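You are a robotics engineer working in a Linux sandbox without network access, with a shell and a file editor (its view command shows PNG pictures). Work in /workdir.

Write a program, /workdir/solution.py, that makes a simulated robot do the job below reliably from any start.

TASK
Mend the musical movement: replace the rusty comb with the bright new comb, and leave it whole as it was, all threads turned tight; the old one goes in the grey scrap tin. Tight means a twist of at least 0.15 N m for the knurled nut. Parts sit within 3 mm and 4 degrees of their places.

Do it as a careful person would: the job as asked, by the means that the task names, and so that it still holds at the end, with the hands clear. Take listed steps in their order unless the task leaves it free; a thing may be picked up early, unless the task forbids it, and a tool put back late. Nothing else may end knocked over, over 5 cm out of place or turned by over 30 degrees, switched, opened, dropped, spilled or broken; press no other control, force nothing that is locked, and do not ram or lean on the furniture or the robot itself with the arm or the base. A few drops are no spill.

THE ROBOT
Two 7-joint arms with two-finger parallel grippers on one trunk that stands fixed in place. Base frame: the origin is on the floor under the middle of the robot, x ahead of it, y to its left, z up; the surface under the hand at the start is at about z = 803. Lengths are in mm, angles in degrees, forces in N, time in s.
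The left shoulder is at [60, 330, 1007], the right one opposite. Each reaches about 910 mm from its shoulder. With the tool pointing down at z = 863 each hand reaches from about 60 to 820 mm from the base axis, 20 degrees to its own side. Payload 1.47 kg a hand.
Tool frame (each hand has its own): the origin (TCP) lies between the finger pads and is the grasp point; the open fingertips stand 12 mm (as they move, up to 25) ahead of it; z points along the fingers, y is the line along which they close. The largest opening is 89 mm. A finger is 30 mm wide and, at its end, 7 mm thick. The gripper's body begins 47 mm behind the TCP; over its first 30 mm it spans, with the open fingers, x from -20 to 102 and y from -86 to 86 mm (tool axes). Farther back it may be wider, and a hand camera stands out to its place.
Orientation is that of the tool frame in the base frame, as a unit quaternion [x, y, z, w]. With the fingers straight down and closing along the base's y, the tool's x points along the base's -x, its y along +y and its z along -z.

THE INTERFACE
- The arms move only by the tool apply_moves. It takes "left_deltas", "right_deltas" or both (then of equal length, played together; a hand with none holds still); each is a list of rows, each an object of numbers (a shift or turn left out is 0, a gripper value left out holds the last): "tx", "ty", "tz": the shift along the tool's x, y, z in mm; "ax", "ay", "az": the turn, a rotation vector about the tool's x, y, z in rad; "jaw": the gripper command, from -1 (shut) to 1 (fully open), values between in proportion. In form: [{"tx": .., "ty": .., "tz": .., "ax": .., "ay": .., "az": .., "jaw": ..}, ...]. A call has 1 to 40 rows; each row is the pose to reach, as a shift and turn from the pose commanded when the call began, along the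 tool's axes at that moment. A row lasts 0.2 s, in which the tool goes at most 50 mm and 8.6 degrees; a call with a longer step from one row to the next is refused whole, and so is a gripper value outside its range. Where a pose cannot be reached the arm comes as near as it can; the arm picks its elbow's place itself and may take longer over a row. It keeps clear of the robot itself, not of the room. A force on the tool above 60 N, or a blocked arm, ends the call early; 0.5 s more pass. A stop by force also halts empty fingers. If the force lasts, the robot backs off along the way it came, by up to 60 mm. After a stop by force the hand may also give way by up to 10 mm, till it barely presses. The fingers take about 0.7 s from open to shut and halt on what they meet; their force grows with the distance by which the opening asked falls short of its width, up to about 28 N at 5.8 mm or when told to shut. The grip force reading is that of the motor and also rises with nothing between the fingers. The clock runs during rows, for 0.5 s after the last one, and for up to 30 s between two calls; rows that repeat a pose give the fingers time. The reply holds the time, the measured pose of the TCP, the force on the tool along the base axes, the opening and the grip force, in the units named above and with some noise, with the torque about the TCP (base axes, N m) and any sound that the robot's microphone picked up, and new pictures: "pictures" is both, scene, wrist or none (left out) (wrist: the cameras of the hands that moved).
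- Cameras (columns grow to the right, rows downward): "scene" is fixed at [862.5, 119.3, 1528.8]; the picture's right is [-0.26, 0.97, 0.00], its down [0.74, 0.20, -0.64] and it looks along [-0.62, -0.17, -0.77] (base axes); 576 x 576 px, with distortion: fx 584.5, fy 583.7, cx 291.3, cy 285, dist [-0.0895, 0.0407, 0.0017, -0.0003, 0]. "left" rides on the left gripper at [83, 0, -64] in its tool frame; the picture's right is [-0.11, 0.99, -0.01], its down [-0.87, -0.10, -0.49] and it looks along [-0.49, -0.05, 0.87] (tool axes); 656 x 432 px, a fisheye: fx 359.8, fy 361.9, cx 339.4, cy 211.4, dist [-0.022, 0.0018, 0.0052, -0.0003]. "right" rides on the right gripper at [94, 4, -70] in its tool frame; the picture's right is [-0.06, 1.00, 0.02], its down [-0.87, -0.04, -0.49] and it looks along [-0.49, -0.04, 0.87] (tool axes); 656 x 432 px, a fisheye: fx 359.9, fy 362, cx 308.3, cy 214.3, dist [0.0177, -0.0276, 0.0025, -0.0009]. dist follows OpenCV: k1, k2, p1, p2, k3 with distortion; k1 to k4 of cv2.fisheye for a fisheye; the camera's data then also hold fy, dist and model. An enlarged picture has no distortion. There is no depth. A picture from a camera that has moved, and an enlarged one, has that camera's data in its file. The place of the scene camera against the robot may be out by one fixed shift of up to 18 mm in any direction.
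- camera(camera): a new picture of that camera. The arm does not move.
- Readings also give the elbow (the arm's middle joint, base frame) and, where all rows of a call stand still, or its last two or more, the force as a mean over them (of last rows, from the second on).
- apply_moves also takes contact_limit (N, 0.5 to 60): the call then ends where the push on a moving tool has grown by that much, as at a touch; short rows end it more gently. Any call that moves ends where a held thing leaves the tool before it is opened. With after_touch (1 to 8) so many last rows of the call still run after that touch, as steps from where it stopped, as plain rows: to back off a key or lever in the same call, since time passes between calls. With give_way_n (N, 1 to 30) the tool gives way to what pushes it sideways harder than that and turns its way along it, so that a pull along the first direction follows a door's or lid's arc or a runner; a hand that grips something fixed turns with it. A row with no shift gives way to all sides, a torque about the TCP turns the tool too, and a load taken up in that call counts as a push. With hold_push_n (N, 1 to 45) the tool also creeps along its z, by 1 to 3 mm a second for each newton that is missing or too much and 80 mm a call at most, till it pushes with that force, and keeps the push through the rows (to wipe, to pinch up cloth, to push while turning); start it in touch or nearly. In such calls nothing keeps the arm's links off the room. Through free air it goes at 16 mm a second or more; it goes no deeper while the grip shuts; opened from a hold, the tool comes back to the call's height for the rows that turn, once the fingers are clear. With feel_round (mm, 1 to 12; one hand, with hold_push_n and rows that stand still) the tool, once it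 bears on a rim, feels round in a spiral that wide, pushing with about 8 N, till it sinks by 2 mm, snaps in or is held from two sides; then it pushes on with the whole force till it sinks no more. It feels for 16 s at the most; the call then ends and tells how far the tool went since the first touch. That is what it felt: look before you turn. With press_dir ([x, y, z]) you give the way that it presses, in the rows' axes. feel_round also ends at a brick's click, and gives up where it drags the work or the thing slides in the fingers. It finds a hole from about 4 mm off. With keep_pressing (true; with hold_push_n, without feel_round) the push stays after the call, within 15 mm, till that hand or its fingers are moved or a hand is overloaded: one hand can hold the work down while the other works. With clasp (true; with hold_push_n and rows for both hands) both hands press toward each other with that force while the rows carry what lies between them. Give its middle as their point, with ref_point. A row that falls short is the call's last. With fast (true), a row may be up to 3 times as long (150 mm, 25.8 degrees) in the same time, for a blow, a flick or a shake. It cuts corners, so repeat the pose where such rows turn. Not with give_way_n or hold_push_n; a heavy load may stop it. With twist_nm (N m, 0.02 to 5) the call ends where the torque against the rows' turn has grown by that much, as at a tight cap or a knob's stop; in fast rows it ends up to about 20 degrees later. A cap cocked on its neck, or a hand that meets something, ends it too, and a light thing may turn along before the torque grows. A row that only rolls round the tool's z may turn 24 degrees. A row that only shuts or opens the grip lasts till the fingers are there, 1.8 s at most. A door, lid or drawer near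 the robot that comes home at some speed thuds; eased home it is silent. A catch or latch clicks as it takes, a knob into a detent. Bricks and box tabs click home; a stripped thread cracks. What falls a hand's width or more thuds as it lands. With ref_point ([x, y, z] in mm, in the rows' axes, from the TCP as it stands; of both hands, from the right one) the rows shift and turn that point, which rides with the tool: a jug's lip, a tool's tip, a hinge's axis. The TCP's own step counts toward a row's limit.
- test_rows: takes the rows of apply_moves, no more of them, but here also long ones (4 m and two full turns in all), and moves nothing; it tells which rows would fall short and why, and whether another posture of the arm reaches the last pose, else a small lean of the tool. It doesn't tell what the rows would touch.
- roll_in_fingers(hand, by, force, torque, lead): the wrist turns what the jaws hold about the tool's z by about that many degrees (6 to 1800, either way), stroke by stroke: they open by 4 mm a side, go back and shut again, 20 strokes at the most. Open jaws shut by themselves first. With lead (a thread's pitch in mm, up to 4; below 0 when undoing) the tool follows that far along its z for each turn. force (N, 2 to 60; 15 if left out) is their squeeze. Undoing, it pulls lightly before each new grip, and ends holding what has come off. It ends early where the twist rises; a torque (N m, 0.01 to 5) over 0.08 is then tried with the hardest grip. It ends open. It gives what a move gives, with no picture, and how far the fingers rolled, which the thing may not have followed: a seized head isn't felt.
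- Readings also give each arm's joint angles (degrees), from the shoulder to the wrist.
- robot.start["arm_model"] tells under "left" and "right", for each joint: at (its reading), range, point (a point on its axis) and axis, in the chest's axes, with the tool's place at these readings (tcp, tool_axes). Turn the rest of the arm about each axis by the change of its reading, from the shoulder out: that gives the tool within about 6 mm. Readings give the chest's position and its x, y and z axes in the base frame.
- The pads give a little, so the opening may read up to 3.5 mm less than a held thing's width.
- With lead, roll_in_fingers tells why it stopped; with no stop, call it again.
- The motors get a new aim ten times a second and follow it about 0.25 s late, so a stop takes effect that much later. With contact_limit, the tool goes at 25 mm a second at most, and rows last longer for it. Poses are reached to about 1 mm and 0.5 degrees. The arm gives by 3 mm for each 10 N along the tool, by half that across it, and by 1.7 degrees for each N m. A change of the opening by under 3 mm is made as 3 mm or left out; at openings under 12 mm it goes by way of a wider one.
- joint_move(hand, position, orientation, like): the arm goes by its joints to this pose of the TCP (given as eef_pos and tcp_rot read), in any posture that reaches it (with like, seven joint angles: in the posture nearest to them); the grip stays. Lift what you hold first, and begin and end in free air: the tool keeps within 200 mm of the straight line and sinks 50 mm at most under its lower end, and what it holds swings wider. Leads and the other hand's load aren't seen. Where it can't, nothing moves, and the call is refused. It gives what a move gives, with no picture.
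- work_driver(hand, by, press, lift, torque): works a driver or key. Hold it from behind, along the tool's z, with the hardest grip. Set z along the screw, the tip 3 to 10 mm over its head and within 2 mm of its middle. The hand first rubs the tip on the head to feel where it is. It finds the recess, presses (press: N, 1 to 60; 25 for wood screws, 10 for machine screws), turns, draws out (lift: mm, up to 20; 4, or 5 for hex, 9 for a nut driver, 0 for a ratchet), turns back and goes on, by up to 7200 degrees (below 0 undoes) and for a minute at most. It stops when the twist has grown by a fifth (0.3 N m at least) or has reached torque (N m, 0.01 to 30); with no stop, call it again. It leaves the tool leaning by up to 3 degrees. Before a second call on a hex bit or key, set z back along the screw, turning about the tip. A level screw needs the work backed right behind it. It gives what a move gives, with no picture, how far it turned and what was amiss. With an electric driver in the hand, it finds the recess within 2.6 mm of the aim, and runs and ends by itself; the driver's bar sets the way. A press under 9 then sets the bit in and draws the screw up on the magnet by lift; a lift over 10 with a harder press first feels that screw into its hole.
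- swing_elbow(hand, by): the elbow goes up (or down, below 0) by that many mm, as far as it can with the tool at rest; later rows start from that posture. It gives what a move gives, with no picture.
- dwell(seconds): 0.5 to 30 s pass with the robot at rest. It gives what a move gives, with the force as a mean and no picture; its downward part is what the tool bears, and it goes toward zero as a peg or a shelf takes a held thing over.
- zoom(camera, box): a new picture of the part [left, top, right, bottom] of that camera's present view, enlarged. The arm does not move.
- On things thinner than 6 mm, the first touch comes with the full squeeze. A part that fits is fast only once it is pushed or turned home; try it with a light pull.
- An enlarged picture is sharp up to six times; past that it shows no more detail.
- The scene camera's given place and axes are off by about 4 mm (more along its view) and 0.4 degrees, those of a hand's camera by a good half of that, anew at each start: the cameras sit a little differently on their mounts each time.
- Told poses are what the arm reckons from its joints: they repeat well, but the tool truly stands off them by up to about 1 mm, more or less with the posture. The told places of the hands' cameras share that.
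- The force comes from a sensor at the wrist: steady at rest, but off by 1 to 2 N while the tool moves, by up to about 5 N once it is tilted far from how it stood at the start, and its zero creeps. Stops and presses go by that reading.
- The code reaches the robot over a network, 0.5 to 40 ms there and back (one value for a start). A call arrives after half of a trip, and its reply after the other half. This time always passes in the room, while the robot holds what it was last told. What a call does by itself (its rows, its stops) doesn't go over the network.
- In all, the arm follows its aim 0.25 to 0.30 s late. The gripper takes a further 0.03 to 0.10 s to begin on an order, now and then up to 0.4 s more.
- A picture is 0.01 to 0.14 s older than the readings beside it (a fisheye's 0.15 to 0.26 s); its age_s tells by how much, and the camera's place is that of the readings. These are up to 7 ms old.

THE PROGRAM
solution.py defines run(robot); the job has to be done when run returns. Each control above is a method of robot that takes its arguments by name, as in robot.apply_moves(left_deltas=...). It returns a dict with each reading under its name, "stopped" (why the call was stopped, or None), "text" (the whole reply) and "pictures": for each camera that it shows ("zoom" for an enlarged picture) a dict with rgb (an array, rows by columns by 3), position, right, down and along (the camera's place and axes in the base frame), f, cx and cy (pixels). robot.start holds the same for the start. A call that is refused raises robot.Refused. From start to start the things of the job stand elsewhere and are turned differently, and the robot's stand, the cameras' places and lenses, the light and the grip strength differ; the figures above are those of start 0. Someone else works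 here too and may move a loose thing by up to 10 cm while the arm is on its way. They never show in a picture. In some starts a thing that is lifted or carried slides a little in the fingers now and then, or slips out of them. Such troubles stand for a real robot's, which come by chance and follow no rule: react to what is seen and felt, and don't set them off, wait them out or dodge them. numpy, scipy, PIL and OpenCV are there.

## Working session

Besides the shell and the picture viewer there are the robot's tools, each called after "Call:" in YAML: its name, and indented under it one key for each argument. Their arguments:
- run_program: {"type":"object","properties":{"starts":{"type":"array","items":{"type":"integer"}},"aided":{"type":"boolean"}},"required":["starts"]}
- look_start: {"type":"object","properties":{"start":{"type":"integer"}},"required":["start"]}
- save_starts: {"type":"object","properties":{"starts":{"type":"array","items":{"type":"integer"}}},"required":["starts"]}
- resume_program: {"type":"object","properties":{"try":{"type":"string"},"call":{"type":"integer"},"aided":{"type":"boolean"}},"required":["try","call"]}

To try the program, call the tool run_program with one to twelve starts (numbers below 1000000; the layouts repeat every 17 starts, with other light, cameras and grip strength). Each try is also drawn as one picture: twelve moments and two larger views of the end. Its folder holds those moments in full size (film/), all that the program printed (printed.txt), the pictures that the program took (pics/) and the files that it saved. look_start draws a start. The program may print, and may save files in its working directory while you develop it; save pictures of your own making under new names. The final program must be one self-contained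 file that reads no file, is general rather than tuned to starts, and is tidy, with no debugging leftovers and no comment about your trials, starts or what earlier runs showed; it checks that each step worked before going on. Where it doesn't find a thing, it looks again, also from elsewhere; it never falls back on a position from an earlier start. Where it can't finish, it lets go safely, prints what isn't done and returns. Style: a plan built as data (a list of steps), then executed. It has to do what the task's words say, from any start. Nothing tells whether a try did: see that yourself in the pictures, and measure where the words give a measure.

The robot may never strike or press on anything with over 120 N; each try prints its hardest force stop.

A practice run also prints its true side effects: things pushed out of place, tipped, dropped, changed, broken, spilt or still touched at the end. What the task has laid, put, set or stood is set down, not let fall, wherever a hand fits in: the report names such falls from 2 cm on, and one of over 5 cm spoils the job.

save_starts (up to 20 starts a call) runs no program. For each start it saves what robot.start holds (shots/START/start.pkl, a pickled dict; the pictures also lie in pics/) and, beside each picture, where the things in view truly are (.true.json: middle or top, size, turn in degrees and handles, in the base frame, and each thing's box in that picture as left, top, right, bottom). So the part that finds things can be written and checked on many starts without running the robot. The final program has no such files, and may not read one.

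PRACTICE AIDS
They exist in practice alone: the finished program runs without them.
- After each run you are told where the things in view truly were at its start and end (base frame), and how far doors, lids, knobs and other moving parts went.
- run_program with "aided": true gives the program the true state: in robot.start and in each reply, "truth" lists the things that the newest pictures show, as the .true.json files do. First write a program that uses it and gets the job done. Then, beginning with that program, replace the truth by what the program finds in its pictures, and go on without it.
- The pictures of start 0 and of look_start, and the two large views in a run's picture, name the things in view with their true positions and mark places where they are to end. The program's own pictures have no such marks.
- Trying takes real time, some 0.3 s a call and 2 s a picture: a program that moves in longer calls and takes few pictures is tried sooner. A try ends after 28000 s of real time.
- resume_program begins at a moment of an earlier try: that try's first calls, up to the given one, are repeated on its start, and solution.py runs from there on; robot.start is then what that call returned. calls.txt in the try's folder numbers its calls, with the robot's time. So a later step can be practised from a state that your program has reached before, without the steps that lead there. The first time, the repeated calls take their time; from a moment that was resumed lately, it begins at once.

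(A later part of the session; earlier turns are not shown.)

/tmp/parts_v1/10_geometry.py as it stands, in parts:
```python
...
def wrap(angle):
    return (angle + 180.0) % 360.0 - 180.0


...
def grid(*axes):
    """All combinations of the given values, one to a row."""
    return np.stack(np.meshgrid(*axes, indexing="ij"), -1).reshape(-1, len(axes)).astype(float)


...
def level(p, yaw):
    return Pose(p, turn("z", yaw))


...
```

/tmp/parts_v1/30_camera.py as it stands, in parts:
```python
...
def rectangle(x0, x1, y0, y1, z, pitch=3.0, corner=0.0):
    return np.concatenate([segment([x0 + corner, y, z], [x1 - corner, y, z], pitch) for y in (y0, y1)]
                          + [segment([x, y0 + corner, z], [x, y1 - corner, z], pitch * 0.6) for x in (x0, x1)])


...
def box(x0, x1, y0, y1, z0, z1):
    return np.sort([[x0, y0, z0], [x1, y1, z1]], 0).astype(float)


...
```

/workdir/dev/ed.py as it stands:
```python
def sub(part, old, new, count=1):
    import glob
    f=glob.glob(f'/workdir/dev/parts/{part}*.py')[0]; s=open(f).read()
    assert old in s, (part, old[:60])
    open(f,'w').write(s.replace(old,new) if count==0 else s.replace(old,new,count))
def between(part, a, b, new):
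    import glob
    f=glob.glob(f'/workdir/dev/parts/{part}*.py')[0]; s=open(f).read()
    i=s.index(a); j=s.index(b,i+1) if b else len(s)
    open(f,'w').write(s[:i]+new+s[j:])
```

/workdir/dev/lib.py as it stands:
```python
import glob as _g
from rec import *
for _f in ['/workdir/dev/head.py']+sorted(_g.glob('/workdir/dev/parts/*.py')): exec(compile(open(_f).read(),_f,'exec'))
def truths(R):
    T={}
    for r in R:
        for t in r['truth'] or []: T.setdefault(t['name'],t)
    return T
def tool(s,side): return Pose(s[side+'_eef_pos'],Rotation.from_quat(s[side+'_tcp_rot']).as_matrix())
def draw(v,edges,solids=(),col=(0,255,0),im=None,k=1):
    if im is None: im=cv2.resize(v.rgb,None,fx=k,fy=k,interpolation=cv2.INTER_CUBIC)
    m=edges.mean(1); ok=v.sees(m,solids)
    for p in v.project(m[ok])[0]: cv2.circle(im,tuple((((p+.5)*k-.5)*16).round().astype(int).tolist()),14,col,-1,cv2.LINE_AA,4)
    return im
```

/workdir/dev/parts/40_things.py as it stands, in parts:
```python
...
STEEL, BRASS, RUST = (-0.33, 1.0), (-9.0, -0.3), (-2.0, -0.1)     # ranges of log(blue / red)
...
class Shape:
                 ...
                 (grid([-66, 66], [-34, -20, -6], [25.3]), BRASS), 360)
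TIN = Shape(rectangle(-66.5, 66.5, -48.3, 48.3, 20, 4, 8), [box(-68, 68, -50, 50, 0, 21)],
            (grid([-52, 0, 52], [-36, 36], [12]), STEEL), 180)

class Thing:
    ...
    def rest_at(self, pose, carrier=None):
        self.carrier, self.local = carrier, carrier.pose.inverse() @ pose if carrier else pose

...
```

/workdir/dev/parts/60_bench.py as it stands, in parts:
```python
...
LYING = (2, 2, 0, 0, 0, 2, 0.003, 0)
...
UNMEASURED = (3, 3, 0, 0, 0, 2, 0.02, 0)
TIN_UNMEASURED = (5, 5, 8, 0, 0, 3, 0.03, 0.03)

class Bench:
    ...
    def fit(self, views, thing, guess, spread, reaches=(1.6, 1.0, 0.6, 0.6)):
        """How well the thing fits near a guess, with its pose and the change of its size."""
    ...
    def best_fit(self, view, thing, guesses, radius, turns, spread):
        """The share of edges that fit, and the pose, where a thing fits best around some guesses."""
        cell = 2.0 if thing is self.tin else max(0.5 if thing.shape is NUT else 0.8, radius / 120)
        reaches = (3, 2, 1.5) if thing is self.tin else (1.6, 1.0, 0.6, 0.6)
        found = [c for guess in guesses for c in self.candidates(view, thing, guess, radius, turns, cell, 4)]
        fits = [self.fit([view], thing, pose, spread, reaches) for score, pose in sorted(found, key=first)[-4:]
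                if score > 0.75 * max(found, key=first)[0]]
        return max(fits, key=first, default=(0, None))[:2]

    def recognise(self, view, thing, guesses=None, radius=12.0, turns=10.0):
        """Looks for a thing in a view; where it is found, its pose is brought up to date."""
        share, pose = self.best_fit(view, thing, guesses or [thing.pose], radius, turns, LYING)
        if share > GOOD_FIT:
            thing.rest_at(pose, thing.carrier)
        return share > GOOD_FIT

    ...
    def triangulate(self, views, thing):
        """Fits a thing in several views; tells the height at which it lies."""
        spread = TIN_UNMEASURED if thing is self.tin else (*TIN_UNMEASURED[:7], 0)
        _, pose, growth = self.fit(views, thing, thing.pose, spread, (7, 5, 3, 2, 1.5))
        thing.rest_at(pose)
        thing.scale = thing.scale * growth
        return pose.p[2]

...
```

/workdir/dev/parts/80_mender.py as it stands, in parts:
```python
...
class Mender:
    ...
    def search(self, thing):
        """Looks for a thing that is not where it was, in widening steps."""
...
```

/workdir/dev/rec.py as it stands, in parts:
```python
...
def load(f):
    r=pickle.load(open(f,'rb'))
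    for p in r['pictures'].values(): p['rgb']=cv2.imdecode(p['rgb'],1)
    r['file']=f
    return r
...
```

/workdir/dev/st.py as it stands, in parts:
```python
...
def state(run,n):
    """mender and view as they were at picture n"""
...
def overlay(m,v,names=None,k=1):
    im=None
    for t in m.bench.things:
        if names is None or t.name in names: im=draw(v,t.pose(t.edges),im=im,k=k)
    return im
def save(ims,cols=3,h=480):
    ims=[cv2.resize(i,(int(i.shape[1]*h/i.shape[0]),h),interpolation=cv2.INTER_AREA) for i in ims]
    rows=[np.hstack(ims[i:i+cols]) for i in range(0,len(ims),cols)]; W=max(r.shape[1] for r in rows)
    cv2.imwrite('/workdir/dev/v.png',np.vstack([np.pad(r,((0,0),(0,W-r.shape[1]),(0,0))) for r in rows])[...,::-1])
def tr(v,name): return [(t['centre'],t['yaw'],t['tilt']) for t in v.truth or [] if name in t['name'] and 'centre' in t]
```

```bash
cd /workdir/dev; cat > /tmp/a.py <<'E'
from st import *
ims=[]
for run,n in (('018_start131',208),('018_start131',210),('018_start131',223),('018_start133',190),('018_start133',192),('018_start133',195)):
    m,a,v=state(run,n); print(m.bench.tin.scale,[ (t['name'],t.get('size'),t.get('foot_top_z')) for t in v.truth if 'tin' in t['name']])
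    ims.append(overlay(m,v,['scrap tin']))
save(ims,3,440)
E
python3 /tmp/a.py 2>&1 || PYTHONPATH=. python3 /tmp/a.py; grep -h "see scrap tin" ../runs/018*/log.txt | awk '{print $5,$6,$7,$8}' | sort | uniq -c | sort -rn | head -3; for s in 119 125 128 130 134 137 141 144; do grep -H "see scrap tin" ../runs/018_start$s/log.txt | cut -c1-150; done
```

```text
Traceback (most recent call last):
  File "/tmp/a.py", line 1, in <module>
    from st import *
ModuleNotFoundError: No module named 'st'
      2 True 0.70 (599.4 -116.6
      2 True 0.28 0.64 (389.9
      2 True 0.26 0.63 (389.8
../runs/018_start119/log.txt:200   see scrap tin True 0.53 (408.2 -114.6 805.2 y24.3 t0.0) hue 0.15  ERR 1.3 -0.2 2.2 y-180 T0
../runs/018_start125/log.txt:194   see scrap tin False 0.40 (385.1 12.6 798.5 y-4.9 t0.0) hue 0.35  ERR -0.1 0.4 1.5 y-180 T0
../runs/018_start125/log.txt:196   see scrap tin True 0.50 0.23 0.31 0.51 (382.5 14.4 798.5 y-4.2 t0.0) hue 0.34  ERR 2.6 -1.2 1.5 y-179 T0
../runs/018_start125/log.txt:199   see scrap tin False 0.48 (382.5 14.4 798.5 y-4.2 t0.0) hue 0.37  ERR 2.6 -1.2 1.5 y-179 T0
../runs/018_start125/log.txt:201   see scrap tin True 0.24 0.26 0.33 0.50 (382.3 14.4 798.5 y-4.0 t0.0) hue 0.35  ERR 2.8 -1.2 1.5 y-179 T0
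../runs/018_start125/log.txt:204   see scrap tin True 0.52 (380.2 14.0 798.5 y-4.4 t0.0) hue 0.35  ERR 4.9 -0.6 1.5 y-179 T0
../runs/018_start128/log.txt:212   see scrap tin True 0.81 (349.2 -51.4 803.7 y-1.1 t0.0) hue 0.21  ERR 2.2 0.6 1.7 y180 T0
../runs/018_start130/log.txt:192   see scrap tin True 0.91 (369.6 -42.9 796.3 y-17.3 t0.0) hue 0.28  ERR -1.4 -0.3 1.3 y180 T0
../runs/018_start134/log.txt:228   see scrap tin True 0.72 (393.6 -99.2 805.4 y-5.7 t0.0) hue 0.33  ERR 1.6 -0.0 1.4 y-180 T0
../runs/018_start137/log.txt:209   see scrap tin True 0.74 (682.3 -62.2 801.8 y-80.2 t0.0) hue 0.20  ERR 1.9 0.4 0.8 y-0 T0
../runs/018_start141/log.txt:245   see scrap tin True 0.63 (468.3 -140.6 808.3 y-47.7 t0.0) hue 0.30  ERR 0.7 0.3 2.3 y179 T0
../runs/018_start144/log.txt:221   see scrap tin True 0.75 (509.6 -73.4 808.6 y9.2 t0.0) hue 0.14  ERR 3.5 -0.9 1.6 y-180 T0Traceback (most recent call last):
  File "/tmp/a.py", line 1, in <module>
    from st import *
  File "/workdir/dev/st.py", line 1, in <module>
    from lib import *
  File "/workdir/dev/lib.py", line 2, in <module>
    from rec import *
  File "/workdir/dev/rec.py", line 1, in <module>
    import pickle,glob,cv2,numpy as np,sys
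ModuleNotFoundError: No module named 'cv2'
```

View /workdir/dev/v.png

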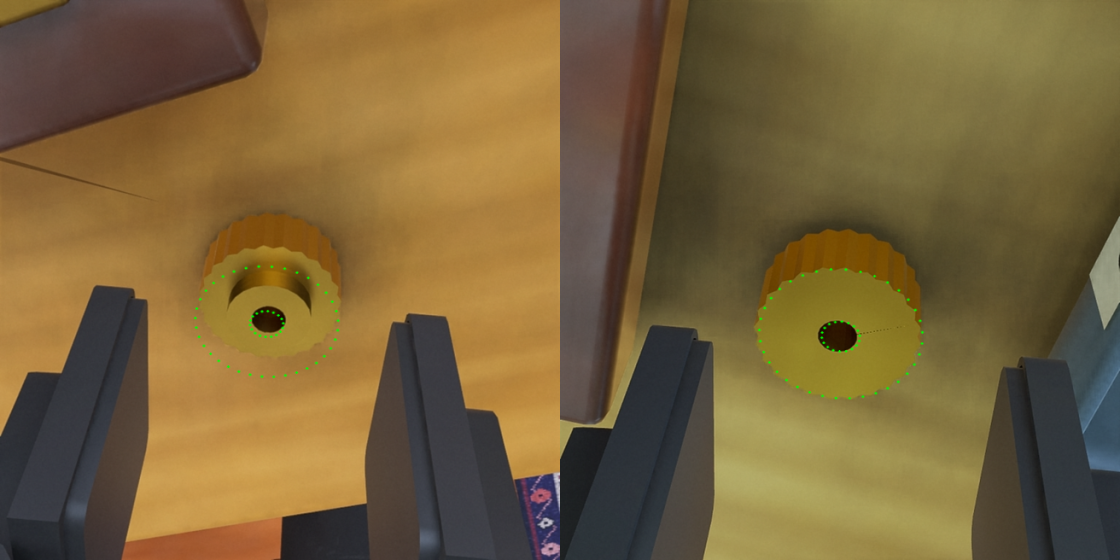

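```bash
cd /workdir/dev; python3 - < /tmp/a.py
```

```text
[1.02 1.02 1.02] [('scrap tin', [132.0, 89.0], None), ('grey scrap tin', [138.0, 94.0, 21.0], [791.0, 812.0])]
[1.02 1.02 1.02] [('scrap tin', [132.0, 89.0], None), ('grey scrap tin', [138.0, 94.0, 21.0], [791.0, 812.0])]
[1.02 1.02 1.02] [('scrap tin', [132.0, 89.0], None), ('grey scrap tin', [138.0, 94.0, 21.0], [791.0, 812.0])]
[1.   0.99 1.  ] [('scrap tin', [130.0, 89.0], None), ('grey scrap tin', [136.0, 94.0, 20.0], [797.0, 818.0])]
[1.   0.99 1.  ] [('scrap tin', [130.0, 89.0], None), ('grey scrap tin', [136.0, 94.0, 20.0], [797.0, 818.0])]
[1.   0.99 1.  ] [('scrap tin', [130.0, 89.0], None), ('grey scrap tin', [136.0, 94.0, 20.0], [797.0, 818.0])]
```

View /workdir/dev/v.png

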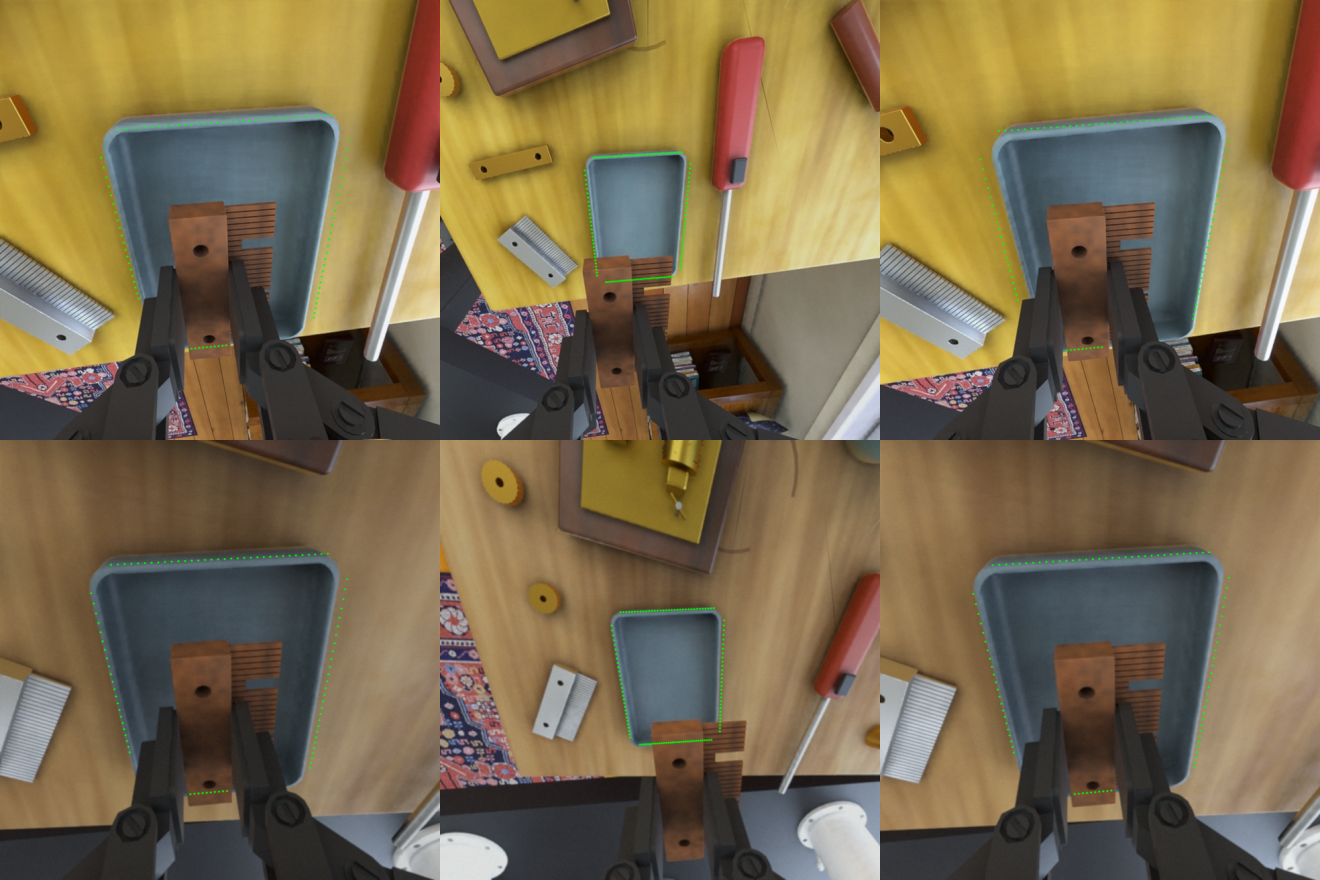

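```bash
cd /workdir/dev; python3 - <<'E'
import json,glob
for s in range(17):
    T={}
    for f in glob.glob(f'../shots/{s}/pics/*.true.json'):
        d=json.load(open(f)); d=d if isinstance(d,list) else d.get('things',d)
        for t in d: T.setdefault(t['name'],t)
    print(s,[(n,t.get('size'),t.get('centre')) for n,t in T.items() if 'grey scrap' in n or n=='scrap tin'],[ (t['centre'],t['yaw']) for n,t in T.items() if 'movement' in n and 'centre' in t][:1])
E
```

```text
0 [('scrap tin', [129.0, 92.0], None), ('grey scrap tin', [134.0, 98.0, 22.0], [407.0, -115.0, 814.0])] [([543.0, 31.0, 837.0], -136.0)]
1 [('scrap tin', [129.0, 91.0], None), ('grey scrap tin', [135.0, 97.0, 20.0], [683.0, -64.0, 811.0])] [([621.0, 107.0, 836.0], -78.0)]
2 [('scrap tin', [126.0, 91.0], None), ('grey scrap tin', [131.0, 97.0, 20.0], [345.0, -69.0, 816.0])] [([539.0, -52.0, 839.0], -179.0)]
3 [('scrap tin', [124.0, 91.0], None), ('grey scrap tin', [129.0, 97.0, 21.0], [351.0, -179.0, 810.0])] [([557.0, -163.0, 834.0], -173.0)]
4 [('scrap tin', [127.0, 88.0], None), ('grey scrap tin', [132.0, 94.0, 21.0], [374.0, -134.0, 805.0])] [([586.0, -211.0, 830.0], 152.0)]
5 [('scrap tin', [126.0, 93.0], None), ('grey scrap tin', [132.0, 99.0, 22.0], [469.0, -141.0, 817.0])] [([614.0, 6.0, 841.0], -135.0)]
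6 [('scrap tin', [128.0, 89.0], None), ('grey scrap tin', [134.0, 94.0, 22.0], [385.0, 13.0, 808.0])] [([580.0, 92.0, 832.0], -158.0)]
7 [('scrap tin', [130.0, 93.0], None), ('grey scrap tin', [136.0, 99.0, 21.0], [587.0, -126.0, 811.0])] [([665.0, 67.0, 836.0], -113.0)]
8 [('scrap tin', [129.0, 88.0], None), ('grey scrap tin', [135.0, 94.0, 22.0], [506.0, -73.0, 818.0])] [([685.0, 36.0, 842.0], -156.0)]
9 [('scrap tin', [128.0, 89.0], None), ('grey scrap tin', [134.0, 95.0, 21.0], [347.0, -52.0, 812.0])] [([556.0, -10.0, 836.0], -174.0)]
10 [('scrap tin', [131.0, 92.0], None), ('grey scrap tin', [137.0, 98.0, 21.0], [362.0, -106.0, 810.0])] [([557.0, -76.0, 833.0], 165.0)]
11 [('scrap tin', [129.0, 88.0], None), ('grey scrap tin', [135.0, 94.0, 21.0], [371.0, -43.0, 805.0])] [([571.0, -44.0, 829.0], -167.0)]
12 [('scrap tin', [132.0, 89.0], None), ('grey scrap tin', [138.0, 94.0, 21.0], [597.0, -114.0, 801.0])] [([683.0, 104.0, 825.0], -116.0)]
13 [('scrap tin', [124.0, 93.0], None)] [([664.0, 92.0, 837.0], -104.0)]
14 [('scrap tin', [130.0, 89.0], None), ('grey scrap tin', [136.0, 94.0, 20.0], [388.0, -46.0, 807.0])] [([584.0, -53.0, 831.0], 164.0)]
15 [('scrap tin', [128.0, 92.0], None), ('grey scrap tin', [134.0, 98.0, 21.0], [392.0, -100.0, 815.0])] [([600.0, -61.0, 837.0], -176.0)]
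16 [('scrap tin', [127.0, 91.0], None), ('grey scrap tin', [132.0, 96.0, 21.0], [470.0, -28.0, 819.0])] [([668.0, -48.0, 844.0], 154.0)]
```

```bash
cd /workdir/dev; python3 - <<'E'
from ed import *
sub('40','''TIN = Shape(rectangle(-66.5, 66.5, -48.3, 48.3, 20, 4, 8), [box(-68, 68, -50, 50, 0, 21)],
            (grid([-52, 0, 52], [-36, 36], [12]), STEEL), 180)''','''TIN = Shape(np.concatenate([rectangle(-66.7 + w, 66.7 - w, -48.2 + w, 48.2 - w, 21, 6, 9) for w in (0, 2.8)]),
            [box(-68, 68, -50, 50, 0, 21)], (grid([-52, 0, 52], [-36, 36], [12]), STEEL), 180)''')
sub('60','TIN_UNMEASURED = (5, 5, 8, 0, 0, 3, 0.03, 0.03)','TIN_LYING = (2, 2, 0.5, 0, 0, 2, 0.025, 0.03)\nSEEN_FROM_AFAR = (5, 5, 8, 0, 0, 3, 0.03, 0.03)')
sub('60','''spread = TIN_UNMEASURED if thing is self.tin else (*TIN_UNMEASURED[:7], 0)
        _, pose, growth = self.fit(views, thing, thing.pose, spread, (7, 5, 3, 2, 1.5))
        thing.rest_at(pose)
        thing.scale = thing.scale * growth
        return pose.p[2]''','''spread = SEEN_FROM_AFAR if thing is self.tin else (*SEEN_FROM_AFAR[:7], 0)
        thing.rest_at(self.fit(views, thing, thing.pose, spread, (7, 5, 3, 2, 1.5))[1])
        return thing.pose.p[2]''')
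sub('60','''        share, pose = self.best_fit(view, thing, guesses or [thing.pose], radius, turns, LYING)''','''        spread = TIN_LYING if thing is self.tin else LYING
        share, pose = self.best_fit(view, thing, guesses or [thing.pose], radius, turns, spread)''')
sub('60','reaches = (3, 2, 1.5) if thing is self.tin','reaches = (2.5, 1.6, 1.0, 1.0) if thing is self.tin')
E
cat > /tmp/t.py <<'E'
from st import *
import re,sys
from multiprocessing import Pool
jobs=[]
for f in sorted(glob.glob('../runs/01[78]*/log.txt')):
    L=[l for l in open(f) if 'see scrap tin' in l][:3]
    for l in L: jobs.append((f.split('/')[2],int(l.split()[0])))
def go(j):
    m,a,v=state(*j); b=m.bench; t=b.tin; t.scale=np.ones(3); T=tr(v,'grey scrap')
    if not T: return f'{j} none'
    T=T[0]; far=a.pose.p[2]>b.table.z+150
    t.rest_at(level([T[0][0]+4,T[0][1]-3,b.table.z],T[1]+3))
    s,p=b.best_fit(v,t,[t.pose],125 if far else 12,180 if far else 10,TIN_LYING)
    t.rest_at(level([T[0][0]+40,T[0][1]-30,b.table.z],T[1]+3))
    s2,p2=b.best_fit(v,t,[t.pose],12,10,TIN_LYING)
    return f'{j} far={far} {s:.2f} err {(p.p[:2]-T[0][:2]).round(1)} {wrap(2*(p.yaw-T[1]))/2:.1f}  wrong {s2:.2f}'
with Pool(4) as P: print('\n'.join(P.map(go,jobs)))
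E
nproc; cp /tmp/t.py t_.py; timeout 500 python3 t_.py
```

```text
2
('017_start121', 218) far=False 0.64 err [2.8 1.2] 0.3  wrong 0.00
('017_start122', 188) far=False 0.63 err [-0.8  0.9] -0.4  wrong 0.09
('017_start123', 219) far=False 0.50 err [1.2 1.1] 0.5  wrong 0.14
('017_start123', 221) far=True 0.70 err [-0.3 -0.2] 0.4  wrong 0.21
('017_start123', 223) far=False 0.67 err [-0.5 -0.9] 0.3  wrong 0.15
('017_start124', 236) far=False 0.75 err [-1.7  1.7] -0.0  wrong 0.56
('017_start127', 201) far=False 0.66 err [ 2.3 -0.7] -0.4  wrong 0.12
('017_start132', 194) far=False 0.65 err [-1.   0.1] -0.0  wrong 0.05
('017_start135', 209) far=False 0.73 err [ 0.8 -0.7] -0.0  wrong 0.32
('018_start119', 200) far=False 0.64 err [1.1 0.5] -0.3  wrong 0.27
('018_start125', 194) far=False 0.48 err [-0.7  2.1] 0.5  wrong 0.13
('018_start125', 196) far=True 0.78 err [-2.3  0.9] 0.7  wrong 0.00
('018_start125', 199) far=False 0.45 err [-0.7  2.1] 0.5  wrong 0.00
('018_start128', 212) far=False 0.60 err [1.2 0.3] -0.2  wrong 0.06
('018_start130', 192) far=False 0.65 err [ 1.4 -2. ] -0.3  wrong 0.38
('018_start131', 208) far=False 0.31 err [1.9 3.9] -2.8  wrong 0.00
('018_start131', 210) far=True 0.79 err [1.  2.6] 0.2  wrong 0.00
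('018_start131', 213) far=False 0.65 err [ 4.6 -4.3] 0.1  wrong 0.00
('018_start133', 190) far=False 0.32 err [3.7 0.6] -2.8  wrong 0.08
('018_start133', 192) far=True 0.89 err [ 0.9 -0.9] 0.3  wrong 0.10
('018_start133', 195) far=False 0.56 err [1.6 0.4] 0.2  wrong 0.07
('018_start134', 228) far=False 0.64 err [ 3.5 -0.8] 0.3  wrong 0.11
('018_start137', 209) far=False 0.55 err [-2.5  3.3] -0.2  wrong 0.11
('018_start141', 245) far=False 0.69 err [-1.4  1. ] -0.7  wrong 0.28
('018_start144', 221) far=False 0.56 err [3.5 1. ] 0.2  wrong 0.00
```

```bash
cd /workdir/dev
python3 - <<'E'
import pickle,re,glob,numpy as np
s=pickle.load(open('../shots/0/start.pkl','rb'))
for h in ('left','right'):
    m=s['arm_model'][h]; print(h,{k:np.round(v,2).tolist() for k,v in m.items()})
for f in sorted(glob.glob('../runs/01[78]*/moves.txt')):
    o=f[8:20]
    for h in ('left','right'):
        J=np.array([eval(re.search(r'J (\[.*?\])',l).group(1)) for l in open(f) if f' {h} t' in l])
        o+=f' | {h[0]} J1 {J[:,0].min():.0f}..{J[:,0].max():.0f} J3 {J[:,2].min():.0f}..{J[:,2].max():.0f} J5 {J[:,4].min():.0f}..{J[:,4].max():.0f} J7 {J[:,6].min():.0f}..{J[:,6].max():.0f}'
    print(o)
E
grep -E "^(205|206) " ../runs/018_start131/moves.txt | cut -c1-240
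```

```text
205 left t 388.6 real 563 rows 12 {'contact_limit': 7} p [661.3, 115.2, 894.0] F [0.1, -0.2, -1.5] M [0.03, 0.01, 0.0] open 20.7 J [30.1, 38.0, -14.9, 76.6, 10.0, 66.8, 78.2]  
206 left t 393.1 real 567 rows 19 {} p [587.8, -106.5, 854.4] F [-0.1, -0.2, -1.4] M [0.02, -0.02, 0.0] open 20.7 J [44.0, 51.8, -8.2, 58.8, 7.0, 70.1, 85.8]  Traceback (most recent call last):
  File "<stdin>", line 4, in <module>
    return _wrapfunc(a, 'round', decimals=decimals, out=out)
    return _wrapit(obj, method, *args, **kwds)
    result = getattr(arr, method)(*args, **kwds)
numpy._core._exceptions._UFuncOutputCastingError: Cannot cast ufunc 'multiply' output from dtype('float64') to dtype('bool') with casting rule 'same_kind'
```

```bash
cd /workdir/dev; python3 - <<'E'
import pickle,re,glob,numpy as np
s=pickle.load(open('../shots/0/start.pkl','rb'))
for h in ('left','right'):
    m=s['arm_model'][h]; print(h,m)
for f in sorted(glob.glob('../runs/01[78]*/moves.txt')):
    o=f[8:20]
    for h in ('left','right'):
        J=np.array([eval(re.search(r'J (\[.*?\])',l).group(1)) for l in open(f) if f' {h} t' in l])
        o+=f' | {h[0]} J1 {J[:,0].min():.0f}..{J[:,0].max():.0f} J2 {J[:,1].min():.0f}..{J[:,1].max():.0f} J3 {J[:,2].min():.0f}..{J[:,2].max():.0f} J7 {J[:,6].min():.0f}..{J[:,6].max():.0f}'
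    print(o)
E
```

```text
left {'at': [65.73, -28.67, -25.2, 111.36, -11.93, 94.89, -137.98], 'range': [[-175.0, 175.0], [-116.0, 118.0], [-175.0, 175.0], [-3.0, 181.0], [-175.0, 175.0], [-95.0, 178.0], [-175.0, 175.0]], 'point': [[60.0, 330.0, 0.0], [60.0, 330.0, 0.0], [2.2, 458.1, 257.1], [39.7, 429.3, 279.9], [298.2, 215.8, 384.4], [298.2, 215.8, 384.4], [354.5, 164.9, 287.4]], 'axis': [[0.0, 0.0, -1.0], [0.9116, 0.4111, 0.0], [0.1972, -0.4373, -0.8774], [0.6713, 0.7125, -0.2042], [-0.7372, 0.6703, -0.0846], [0.6726, 0.74, 0.0018], [-0.0007, -0.0018, 1.0]], 'slides': [False, False, False, False, False, False, False], 'tcp': [354.6, 165.1, 137.6], 'tool_axes': [[-1.0, 0.0043, -0.0007], [0.0043, 1.0, 0.0018], [0.0007, 0.0018, -1.0]]}
right {'at': [91.26, -38.28, -50.62, 115.65, -28.65, 90.81, -132.82], 'range': [[-175.0, 175.0], [-116.0, 118.0], [-175.0, 175.0], [-3.0, 181.0], [-175.0, 175.0], [-95.0, 178.0], [-175.0, 175.0]], 'point': [[60.0, -330.0, 0.0], [60.0, -330.0, 0.0], [64.0, -511.5, 230.0], [104.0, -484.4, 250.6], [363.7, -259.6, 323.6], [363.7, -259.6, 323.6], [415.5, -204.0, 226.6]], 'axis': [[0.0, 0.0, 1.0], [-0.9998, -0.0219, 0.0], [0.0136, -0.6193, 0.785], [-0.6476, 0.5928, 0.4788], [0.6809, 0.7322, 0.0144], [-0.7323, 0.681, -0.0007], [0.0006, -0.0003, -1.0]], 'slides': [False, False, False, False, False, False, False], 'tcp': [415.6, -204.1, 76.8], 'tool_axes': [[-1.0, 0.0017, -0.0006], [0.0017, 1.0, -0.0003], [0.0006, -0.0003, -1.0]]}
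017_start120 | l J1 9..64 J2 -51..34 J3 -36..14 J7 -137..121 | r J1 16..91 J2 -51..19 J3 -52..-2 J7 -135..10
017_start121 | l J1 31..94 J2 -57..36 J3 -52..-7 J7 -131..22 | r J1 -5..78 J2 -44..51 J3 -51..35 J7 -140..130
017_start122 | l J1 -9..50 J2 -49..50 J3 -28..19 J7 -142..47 | r J1 -12..60 J2 -48..54 J3 -36..37 J7 -139..132
017_start123 | l J1 -1..44 J2 -45..20 J3 -21..10 J7 -140..2 | r J1 -12..79 J2 -50..49 J3 -52..30 J7 -144..130
017_start124 | l J1 2..52 J2 -45..40 J3 -22..34 J7 -142..128 | r J1 -7..57 J2 -44..50 J3 -21..30 J7 -140..5
017_start127 | l J1 -21..51 J2 -44..58 J3 -30..32 J7 -144..127 | r J1 -9..61 J2 -46..38 J3 -22..18 J7 -140..2
017_start132 | l J1 12..93 J2 -57..58 J3 -66..3 J7 -140..116 | r J1 -6..56 J2 -44..20 J3 -20..15 J7 -140..4
017_start135 | l J1 12..66 J2 -49..19 J3 -27..1 J7 -138..8 | r J1 -6..58 J2 -46..56 J3 -21..56 J7 -140..133
018_start119 | l J1 18..83 J2 -54..48 J3 -52..10 J7 -137..125 | r J1 2..67 J2 -47..35 J3 -26..24 J7 -137..10
018_start125 | l J1 -17..63 J2 -49..44 J3 -45..47 J7 -156..135 | r J1 -25..38 J2 -47..44 J3 -13..35 J7 -140..17
018_start126 | l J1 33..176 J2 -75..22 J3 -132..-15 J7 -131..156 | r J1 -6..57 J2 -46..19 J3 -20..16 J7 -140..4
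018_start128 | l J1 30..176 J2 -82..21 J3 -124..-12 J7 -137..158 | r J1 -100..61 J2 -50..48 J3 -23..116 J7 -139..68
018_start129 | l J1 -31..51 J2 -66..37 J3 -26..28 J7 -141..84 | r J1 -19..66 J2 -46..49 J3 -37..44 J7 -146..131
018_start130 | l J1 11..64 J2 -49..40 J3 -27..2 J7 -138..7 | r J1 -2..82 J2 -60..55 J3 -63..40 J7 -139..131
018_start131 | l J1 -3..46 J2 -51..60 J3 -33..24 J7 -154..123 | r J1 -26..33 J2 -48..23 J3 -12..36 J7 -150..10
018_start133 | l J1 11..64 J2 -48..40 J3 -26..2 J7 -139..48 | r J1 -3..61 J2 -45..49 J3 -23..37 J7 -139..130
018_start134 | l J1 1..48 J2 -45..20 J3 -22..9 J7 -141..2 | r J1 0..95 J2 -51..49 J3 -62..32 J7 -140..127
018_start137 | l J1 3..80 J2 -56..50 J3 -74..7 J7 -145..110 | r J1 -2..62 J2 -45..52 J3 -37..11 J7 -140..56
018_start141 | l J1 -3..60 J2 -51..39 J3 -39..34 J7 -144..129 | r J1 -10..56 J2 -45..50 J3 -21..35 J7 -141..6
018_start144 | l J1 -12..52 J2 -44..59 J3 -32..31 J7 -144..127 | r J1 -18..49 J2 -46..39 J3 -18..27 J7 -142..4
```

```bash
cd /workdir/dev; python3 - <<'E'
import re,numpy as np
for s,h in ((128,'right'),(128,'left'),(126,'left'),(137,'left')):
    last=None; print(s,h)
    for l in open(f'../runs/018_start{s}/moves.txt'):
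        if f' {h} t' in l:
            J=np.array(eval(re.search(r'J (\[.*?\])',l).group(1)))
            if last is None or abs(J[2]-last[2])>14: print('  ',l.split()[0],re.search(r' p (\[.*?\])',l).group(1),J.round().astype(int)); last=J
E
```

```text
128 right
   1 [351.6, -172.8, 1109.7] [  61  -31  -23  119  -12   90 -139]
   15 [406.1, -123.4, 1131.8] [ 15 -38  11 134  12  54 -10]
   24 [407.5, 65.8, 844.0] [ 16  23  35 113 -18  49  44]
   46 [299.4, -420.2, 1152.5] [ -40  -41   11  120    7  100 -110]
   202 [554.2, 14.4, 891.6] [-100  -49  115   87   45   73    3]
   210 [346.0, -40.6, 863.8] [-43 -35  84 136  43  57  14]
   219 [348.4, -41.3, 993.3] [-34 -37  64 124  34  77  18]
   220 [298.7, -420.4, 1153.9] [-12 -40  -5 120  -3 100 -96]
   266 [407.1, 30.2, 859.2] [  2  19  46 118 -18  50  13]
   286 [299.0, -419.8, 1153.8] [ -21  -39    0  120    0  100 -100]
   439 [724.3, -72.5, 915.2] [  6  44  20  70  -9  56 -22]
   460 [300.3, -420.2, 1153.6] [ 23 -45 -22 119 -16 104 -77]
128 left
   3 [432.0, 166.7, 1072.4] [  90  -27  -53  113  -21   84 -137]
   4 [405.5, 125.4, 1134.4] [ 47 -38 -12 134 -12  55   9]
   6 [710.8, 116.8, 1135.0] [ 38  21 -27  76  13  55  -7]
   48 [526.0, 9.5, 908.5] [ 164  -38 -116   97  -37   69 -108]
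   66 [525.8, 9.5, 888.4] [157 -66 -92  96 -66  86 -95]
   69 [527.5, 11.6, 889.1] [ 168  -36 -122   99  -34   64  154]
   73 [525.9, 9.3, 889.4] [157 -66 -91  96 -67  86 -94]
   76 [527.6, 11.3, 889.9] [ 168  -36 -122   99  -34   65  154]
   80 [525.2, 10.2, 890.0] [157 -66 -91  96 -66  87 -94]
   84 [527.4, 11.7, 890.8] [ 167  -36 -122   99  -34   65  154]
   88 [526.3, 10.6, 890.3] [157 -66 -91  96 -67  87 -94]
   90 [527.4, 12.3, 890.8] [ 167  -37 -121   99  -34   65  154]
   94 [525.3, 9.0, 891.0] [157 -67 -90  96 -67  87 -94]
   98 [526.9, 12.1, 891.3] [ 166  -37 -120   99  -35   65  154]
   110 [578.9, 17.5, 908.5] [162 -70 -89  82 -70  93 -98]
   120 [579.1, 17.1, 887.8] [ 167  -49 -116   86  -45   74  157]
   124 [578.3, 16.6, 887.1] [162 -72 -90  84 -72  92 -98]
   126 [579.2, 18.2, 887.7] [ 168  -49 -117   86  -44   73  157]
   130 [577.7, 15.5, 887.3] [162 -71 -90  84 -71  91 -98]
   133 [579.2, 17.7, 887.9] [ 167  -49 -117   86  -45   73  157]
   137 [578.1, 15.1, 887.7] [162 -71 -91  84 -71  91 -98]
   140 [578.8, 18.5, 889.4] [ 167  -49 -116   86  -45   74  157]
   144 [578.2, 14.4, 888.6] [162 -71 -91  84 -71  91 -98]
   147 [579.1, 17.9, 889.2] [ 167  -49 -116   86  -45   73  157]
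   151 [577.2, 15.6, 888.9] [162 -71 -90  84 -71  91 -98]
   155 [579.3, 18.0, 889.8] [ 167  -49 -116   86  -45   74  157]
   159 [577.6, 15.5, 890.2] [162 -71 -90  84 -71  92 -98]
   162 [579.0, 17.7, 889.8] [ 167  -49 -116   86  -45   74  157]
   166 [578.8, 15.2, 890.2] [162 -71 -90  83 -71  92 -98]
   170 [579.4, 16.8, 890.8] [ 167  -49 -116   86  -45   74  157]
   173 [409.9, 30.5, 859.9] [144 -46 -93 124 -52  65 118]
   199 [436.5, 72.4, 993.2] [133 -49 -74 113 -46  86  64]
   200 [301.1, 420.8, 1152.5] [100 -82 -26 111 -43 141 -20]
   222 [332.3, 63.5, 850.6] [132 -57 -81 140 -61  71  70]
   230 [553.4, 14.0, 910.1] [ 160  -56 -100   90  -56   81   70]
   264 [299.9, 422.0, 1151.4] [ 95 -80 -27 112 -43 138 -24]
   288 [578.4, 17.3, 910.7] [ 171  -43 -123   85  -37   72  153]
   296 [577.3, 17.2, 890.0] [162 -68 -94  84 -68  89 -98]
   298 [578.2, 18.3, 890.6] [ 170  -45 -122   87  -39   70  155]
   301 [578.4, 17.2, 889.9] [162 -68 -94  84 -68  89 -98]
   303 [578.2, 18.0, 889.8] [ 170  -45 -122   87  -39   70  155]
   306 [577.7, 17.0, 888.7] [162 -68 -93  84 -68  89 -98]
   308 [578.5, 17.9, 888.8] [ 170  -45 -122   87  -40   70  155]
   311 [577.8, 17.4, 888.4] [162 -69 -93  84 -68  89 -98]
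   313 [578.4, 18.5, 888.4] [ 170  -44 -123   87  -38   70  154]
   316 [577.8, 17.2, 887.8] [162 -68 -94  84 -68  89 -98]
   318 [578.6, 17.8, 888.3] [ 170  -45 -122   87  -40   70  155]
   321 [578.0, 17.3, 887.5] [162 -68 -93  84 -68  89 -98]
   323 [578.6, 17.5, 887.5] [ 170  -45 -122   87  -40   70  155]
   326 [578.6, 17.6, 886.9] [162 -69 -93  84 -68  89 -98]
   328 [578.0, 18.0, 886.4] [ 170  -45 -122   87  -40   70  155]
   365 [525.4, 12.8, 909.1] [157 -54 -99  96 -54  79  34]
   376 [525.4, 12.0, 911.2] [ 165  -36 -117   98  -35   67  154]
   382 [522.4, 12.3, 890.3] [156 -68 -89  96 -68  88 -94]
   384 [524.8, 13.5, 890.4] [ 165  -38 -118  100  -37   65  156]
   387 [524.0, 12.8, 889.9] [156 -68 -89  96 -68  88 -94]
   389 [524.8, 13.2, 889.8] [ 165  -38 -118   99  -36   65  156]
   392 [523.9, 12.6, 889.3] [156 -69 -88  96 -69  89 -94]
   394 [525.3, 13.8, 889.2] [ 164  -39 -117   99  -37   66  156]
   398 [524.5, 12.9, 888.8] [156 -69 -88  96 -69  89 -93]
   400 [525.0, 12.8, 888.8] [ 164  -39 -117  100  -38   66  156]
   403 [524.6, 12.9, 888.0] [156 -69 -89  96 -69  89 -93]
   405 [524.7, 13.2, 888.2] [ 164  -39 -117  100  -38   65  156]
   408 [524.4, 12.5, 887.3] [157 -69 -89  96 -69  89 -94]
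   410 [525.1, 13.4, 887.9] [ 164  -39 -116   99  -38   66  156]
   413 [524.4, 12.7, 887.2] [156 -69 -88  96 -69  89 -93]
   415 [525.0, 13.4, 887.4] [ 163  -40 -116  100  -39   66  157]
   437 [298.9, 419.7, 1152.9] [101 -82 -25 111 -43 142 -18]
126 left
   3 [409.2, 217.5, 1072.0] [  91  -43  -50  119  -32   91 -131]
   4 [404.8, 123.1, 1131.7] [ 51 -39 -15 134 -15  55  11]
   6 [710.4, 114.3, 1132.1] [ 43  22 -33  76  16  56  -9]
   26 [689.7, 233.8, 846.0] [ 157  -50 -132   79  -38   68  -13]
   29 [626.2, 84.7, 999.0] [ 144  -19 -116  111  -31   33   21]
   60 [631.6, 48.9, 887.2] [ 164  -68  -98   73  -67   90 -103]
   63 [631.2, 52.9, 887.3] [ 172  -48 -127   77  -39   73  153]
   67 [632.0, 48.5, 887.8] [ 164  -69  -97   74  -67   89 -103]
   70 [631.8, 51.3, 888.4] [ 172  -49 -126   76  -40   74  153]
   74 [632.2, 51.0, 888.6] [ 164  -69  -97   74  -68   90 -102]
   76 [631.8, 52.0, 888.7] [ 171  -50 -125   76  -41   74  154]
   80 [631.7, 48.6, 889.2] [ 164  -70  -96   73  -69   91 -103]
   83 [631.7, 51.7, 889.4] [ 170  -51 -123   76  -43   75  154]
   87 [631.7, 50.1, 889.2] [ 163  -70  -95   74  -69   91 -101]
   89 [631.8, 51.3, 889.6] [ 170  -51 -122   76  -43   75  155]
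   93 [631.6, 49.3, 890.1] [ 164  -70  -95   74  -69   91 -102]
   96 [631.8, 51.3, 890.1] [ 170  -52 -122   76  -44   76  154]
   100 [631.8, 50.2, 890.7] [ 164  -70  -95   73  -69   91 -102]
   102 [631.6, 51.2, 890.9] [ 170  -51 -122   76  -44   76  154]
   106 [631.7, 49.4, 891.8] [ 163  -70  -95   74  -70   91 -101]
   109 [631.4, 51.9, 890.8] [ 170  -51 -122   76  -44   76  155]
   113 [632.2, 49.2, 892.1] [ 163  -70  -94   74  -70   91 -103]
   116 [631.7, 50.7, 892.3] [ 170  -52 -122   75  -44   76  154]
   119 [468.8, -103.5, 839.1] [ 176  -67 -100   90  -67   80   -4]
   138 [652.7, 102.1, 887.5] [ 164  -53 -120   76  -45   76  156]
   142 [652.3, 99.0, 887.2] [ 158  -71  -94   74  -70   91 -102]
   145 [652.2, 102.4, 888.3] [ 164  -52 -120   77  -45   76  155]
   149 [652.0, 97.9, 887.9] [ 159  -71  -94   74  -70   92 -102]
   152 [652.6, 101.7, 888.6] [ 164  -53 -120   77  -46   76  156]
   156 [652.7, 99.8, 889.0] [ 158  -71  -94   74  -70   92 -101]
   159 [652.5, 102.0, 889.1] [ 164  -52 -119   77  -46   76  156]
   163 [652.5, 98.9, 889.6] [ 158  -71  -94   74  -70   91 -101]
   166 [652.5, 101.6, 889.4] [ 164  -52 -119   77  -46   76  156]
   170 [652.2, 99.7, 890.1] [ 158  -70  -94   74  -70   92 -101]
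   175 [652.5, 101.7, 890.4] [ 164  -52 -119   77  -46   76  155]
   179 [652.1, 100.0, 890.6] [ 158  -70  -94   74  -70   92 -101]
   181 [652.3, 102.4, 890.7] [ 164  -52 -119   76  -46   76  156]
   185 [652.7, 98.2, 891.5] [ 159  -70  -94   74  -70   92 -101]
   188 [651.9, 102.3, 890.6] [ 163  -52 -119   77  -46   76  156]
   192 [652.3, 97.9, 892.1] [ 158  -70  -94   74  -70   92 -102]
   195 [652.6, 101.2, 891.8] [ 164  -53 -119   76  -46   77  156]
   198 [676.9, 211.1, 862.8] [ 146  -73  -94   78  -72   89 -121]
   215 [551.7, 47.5, 849.9] [ 158  -48 -114  100  -48   66  115]
   233 [607.2, -28.6, 903.2] [175 -72 -92  65 -72  95 117]
137 left
   3 [351.8, 171.7, 1114.9] [  57  -30  -20  118  -10   90 -141]
   4 [406.4, 126.5, 1135.0] [ 21 -38   7 134   7  54  -7]
   13 [299.8, 420.6, 1153.5] [ 24 -45 -23 119 -17 104 -76]
   29 [584.6, 125.8, 1004.0] [ 67  -2 -46 125  -3  27   1]
   49 [602.8, 75.3, 908.9] [  43   30  -22   89   12   64 -139]
   57 [601.6, 76.2, 888.3] [ 72  50 -67  88  47  74 105]
   61 [601.9, 74.9, 888.9] [  43   31  -22   90   13   62 -139]
   63 [601.7, 76.2, 889.4] [ 72  50 -67  88  47  74 106]
   67 [601.9, 73.5, 889.5] [  43   31  -22   90   12   61 -139]
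   70 [602.0, 75.5, 889.3] [ 71  49 -66  88  47  73 105]
   74 [602.0, 75.5, 889.7] [  43   30  -22   91   12   61 -139]
   76 [601.9, 75.4, 890.3] [ 71  49 -66  88  46  73 106]
   80 [601.6, 75.4, 890.7] [  41   30  -20   91   11   61 -138]
   82 [601.8, 75.8, 891.4] [ 71  48 -65  88  45  73 106]
   86 [601.6, 74.7, 891.3] [  41   30  -19   91   11   61 -138]
   88 [601.6, 76.0, 891.8] [ 71  48 -65  88  45  73 107]
   92 [601.4, 73.9, 891.7] [  40   30  -18   90   10   61 -138]
   95 [601.7, 75.0, 892.4] [ 70  47 -64  88  44  72 107]
   107 [590.3, 128.7, 909.3] [  46   24  -29   98   13   61 -140]
   116 [589.2, 130.0, 888.3] [ 75  48 -73  98  49  72 102]
   120 [589.2, 127.8, 888.0] [  46   25  -29  100   14   58 -142]
   123 [589.3, 129.3, 888.8] [ 75  48 -73  98  48  72 103]
   127 [589.7, 128.0, 888.8] [  44   25  -26  100   13   58 -141]
   130 [588.7, 129.6, 889.5] [ 75  48 -73  98  48  72 103]
   134 [589.5, 127.4, 889.2] [  45   25  -28  100   13   58 -142]
   137 [589.5, 128.5, 889.9] [ 75  48 -72  97  48  72 103]
   141 [589.5, 129.1, 890.5] [  44   25  -28  100   13   58 -141]
   143 [589.4, 128.6, 890.7] [ 75  47 -72  97  48  72 103]
   147 [589.2, 129.2, 889.9] [  44   25  -28  100   13   58 -141]
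   149 [589.2, 128.9, 890.7] [ 75  47 -72  98  48  72 103]
   153 [589.4, 129.1, 891.6] [  45   25  -28  100   14   59 -142]
   155 [589.1, 128.6, 892.1] [ 75  47 -72  97  47  72 103]
   159 [589.1, 128.6, 891.7] [  44   25  -28  100   13   58 -142]
   161 [589.1, 128.8, 892.3] [ 75  47 -72  97  47  72 103]
   165 [589.1, 129.0, 892.4] [  44   25  -27  100   13   59 -141]
   167 [589.3, 129.1, 893.6] [ 75  47 -72  97  47  72 103]
   170 [534.4, -24.0, 841.1] [ 67  37 -38  95  26  57 -36]
   286 [589.2, 128.2, 913.5] [ 75  46 -73  96  46  74 104]
   293 [588.4, 128.5, 891.1] [  45   25  -29  100   14   58 -142]
   295 [588.5, 130.6, 891.9] [ 75  47 -73  98  48  72 102]
   298 [587.9, 128.6, 891.3] [  44   25  -27  100   13   58 -141]
   300 [588.8, 130.2, 891.0] [ 75  46 -71  98  46  71 103]
   303 [588.3, 128.6, 890.3] [  44   25  -27  100   13   58 -141]
   305 [588.4, 130.0, 890.4] [ 75  47 -72  98  47  71 103]
   308 [588.0, 128.3, 890.0] [  44   25  -27  100   13   58 -141]
   310 [588.9, 130.1, 889.8] [ 75  46 -71  98  47  71 103]
   313 [587.8, 128.5, 888.9] [  42   24  -25  101   12   58 -140]
   315 [588.8, 130.4, 889.4] [ 73  44 -69  98  44  70 104]
   318 [588.3, 128.7, 888.9] [  42   24  -25  101   12   58 -140]
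   320 [588.3, 130.5, 888.8] [ 74  45 -70  98  45  70 104]
   323 [588.3, 128.5, 888.6] [  41   24  -23  100   12   58 -140]
   325 [588.6, 130.0, 887.7] [ 73  44 -68  98  44  69 104]
   328 [588.2, 128.8, 887.1] [  39   24  -21  101   10   57 -139]
   330 [589.0, 130.2, 887.8] [ 73  44 -68  98  44  69 104]
   356 [503.9, 149.3, 857.5] [ 63  13 -42 124  12  47 -48]
   376 [601.6, 75.9, 913.9] [ 70  46 -65  87  43  75 108]
   383 [599.7, 75.6, 890.9] [  40   30  -18   91   11   61 -139]
   385 [601.0, 76.7, 891.3] [ 71  47 -64  89  44  72 107]
   388 [600.1, 75.5, 890.6] [  39   29  -17   91   10   61 -138]
   390 [600.4, 77.2, 890.3] [ 70  45 -62  90  42  70 108]
   393 [599.4, 75.4, 889.8] [  38   29  -16   91    9   61 -138]
   395 [600.6, 77.2, 890.2] [ 70  46 -62  89  42  71 108]
   398 [599.7, 75.3, 889.6] [  37   29  -15   91    8   61 -137]
   400 [601.3, 77.4, 889.3] [ 69  45 -60  89  41  70 108]
   404 [599.9, 75.7, 888.7] [  36   29  -14   91    8   60 -137]
   406 [599.9, 76.6, 889.0] [ 69  44 -60  90  40  70 108]
   409 [599.6, 75.8, 888.5] [  36   29  -13   92    8   60 -137]
   411 [599.7, 76.4, 888.0] [ 68  44 -59  90  40  69 109]
   415 [599.7, 75.4, 888.0] [  37   29  -14   92    8   60 -137]
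   417 [601.0, 77.0, 888.0] [ 69  45 -60  90  41  70 108]
   420 [599.8, 75.5, 887.3] [  36   29  -13   92    7   60 -137]
   422 [600.5, 76.9, 887.4] [ 68  44 -59  90  39  69 109]
   454 [619.2, 108.9, 974.9] [ 53  32 -44  80  22  76  -9]
```

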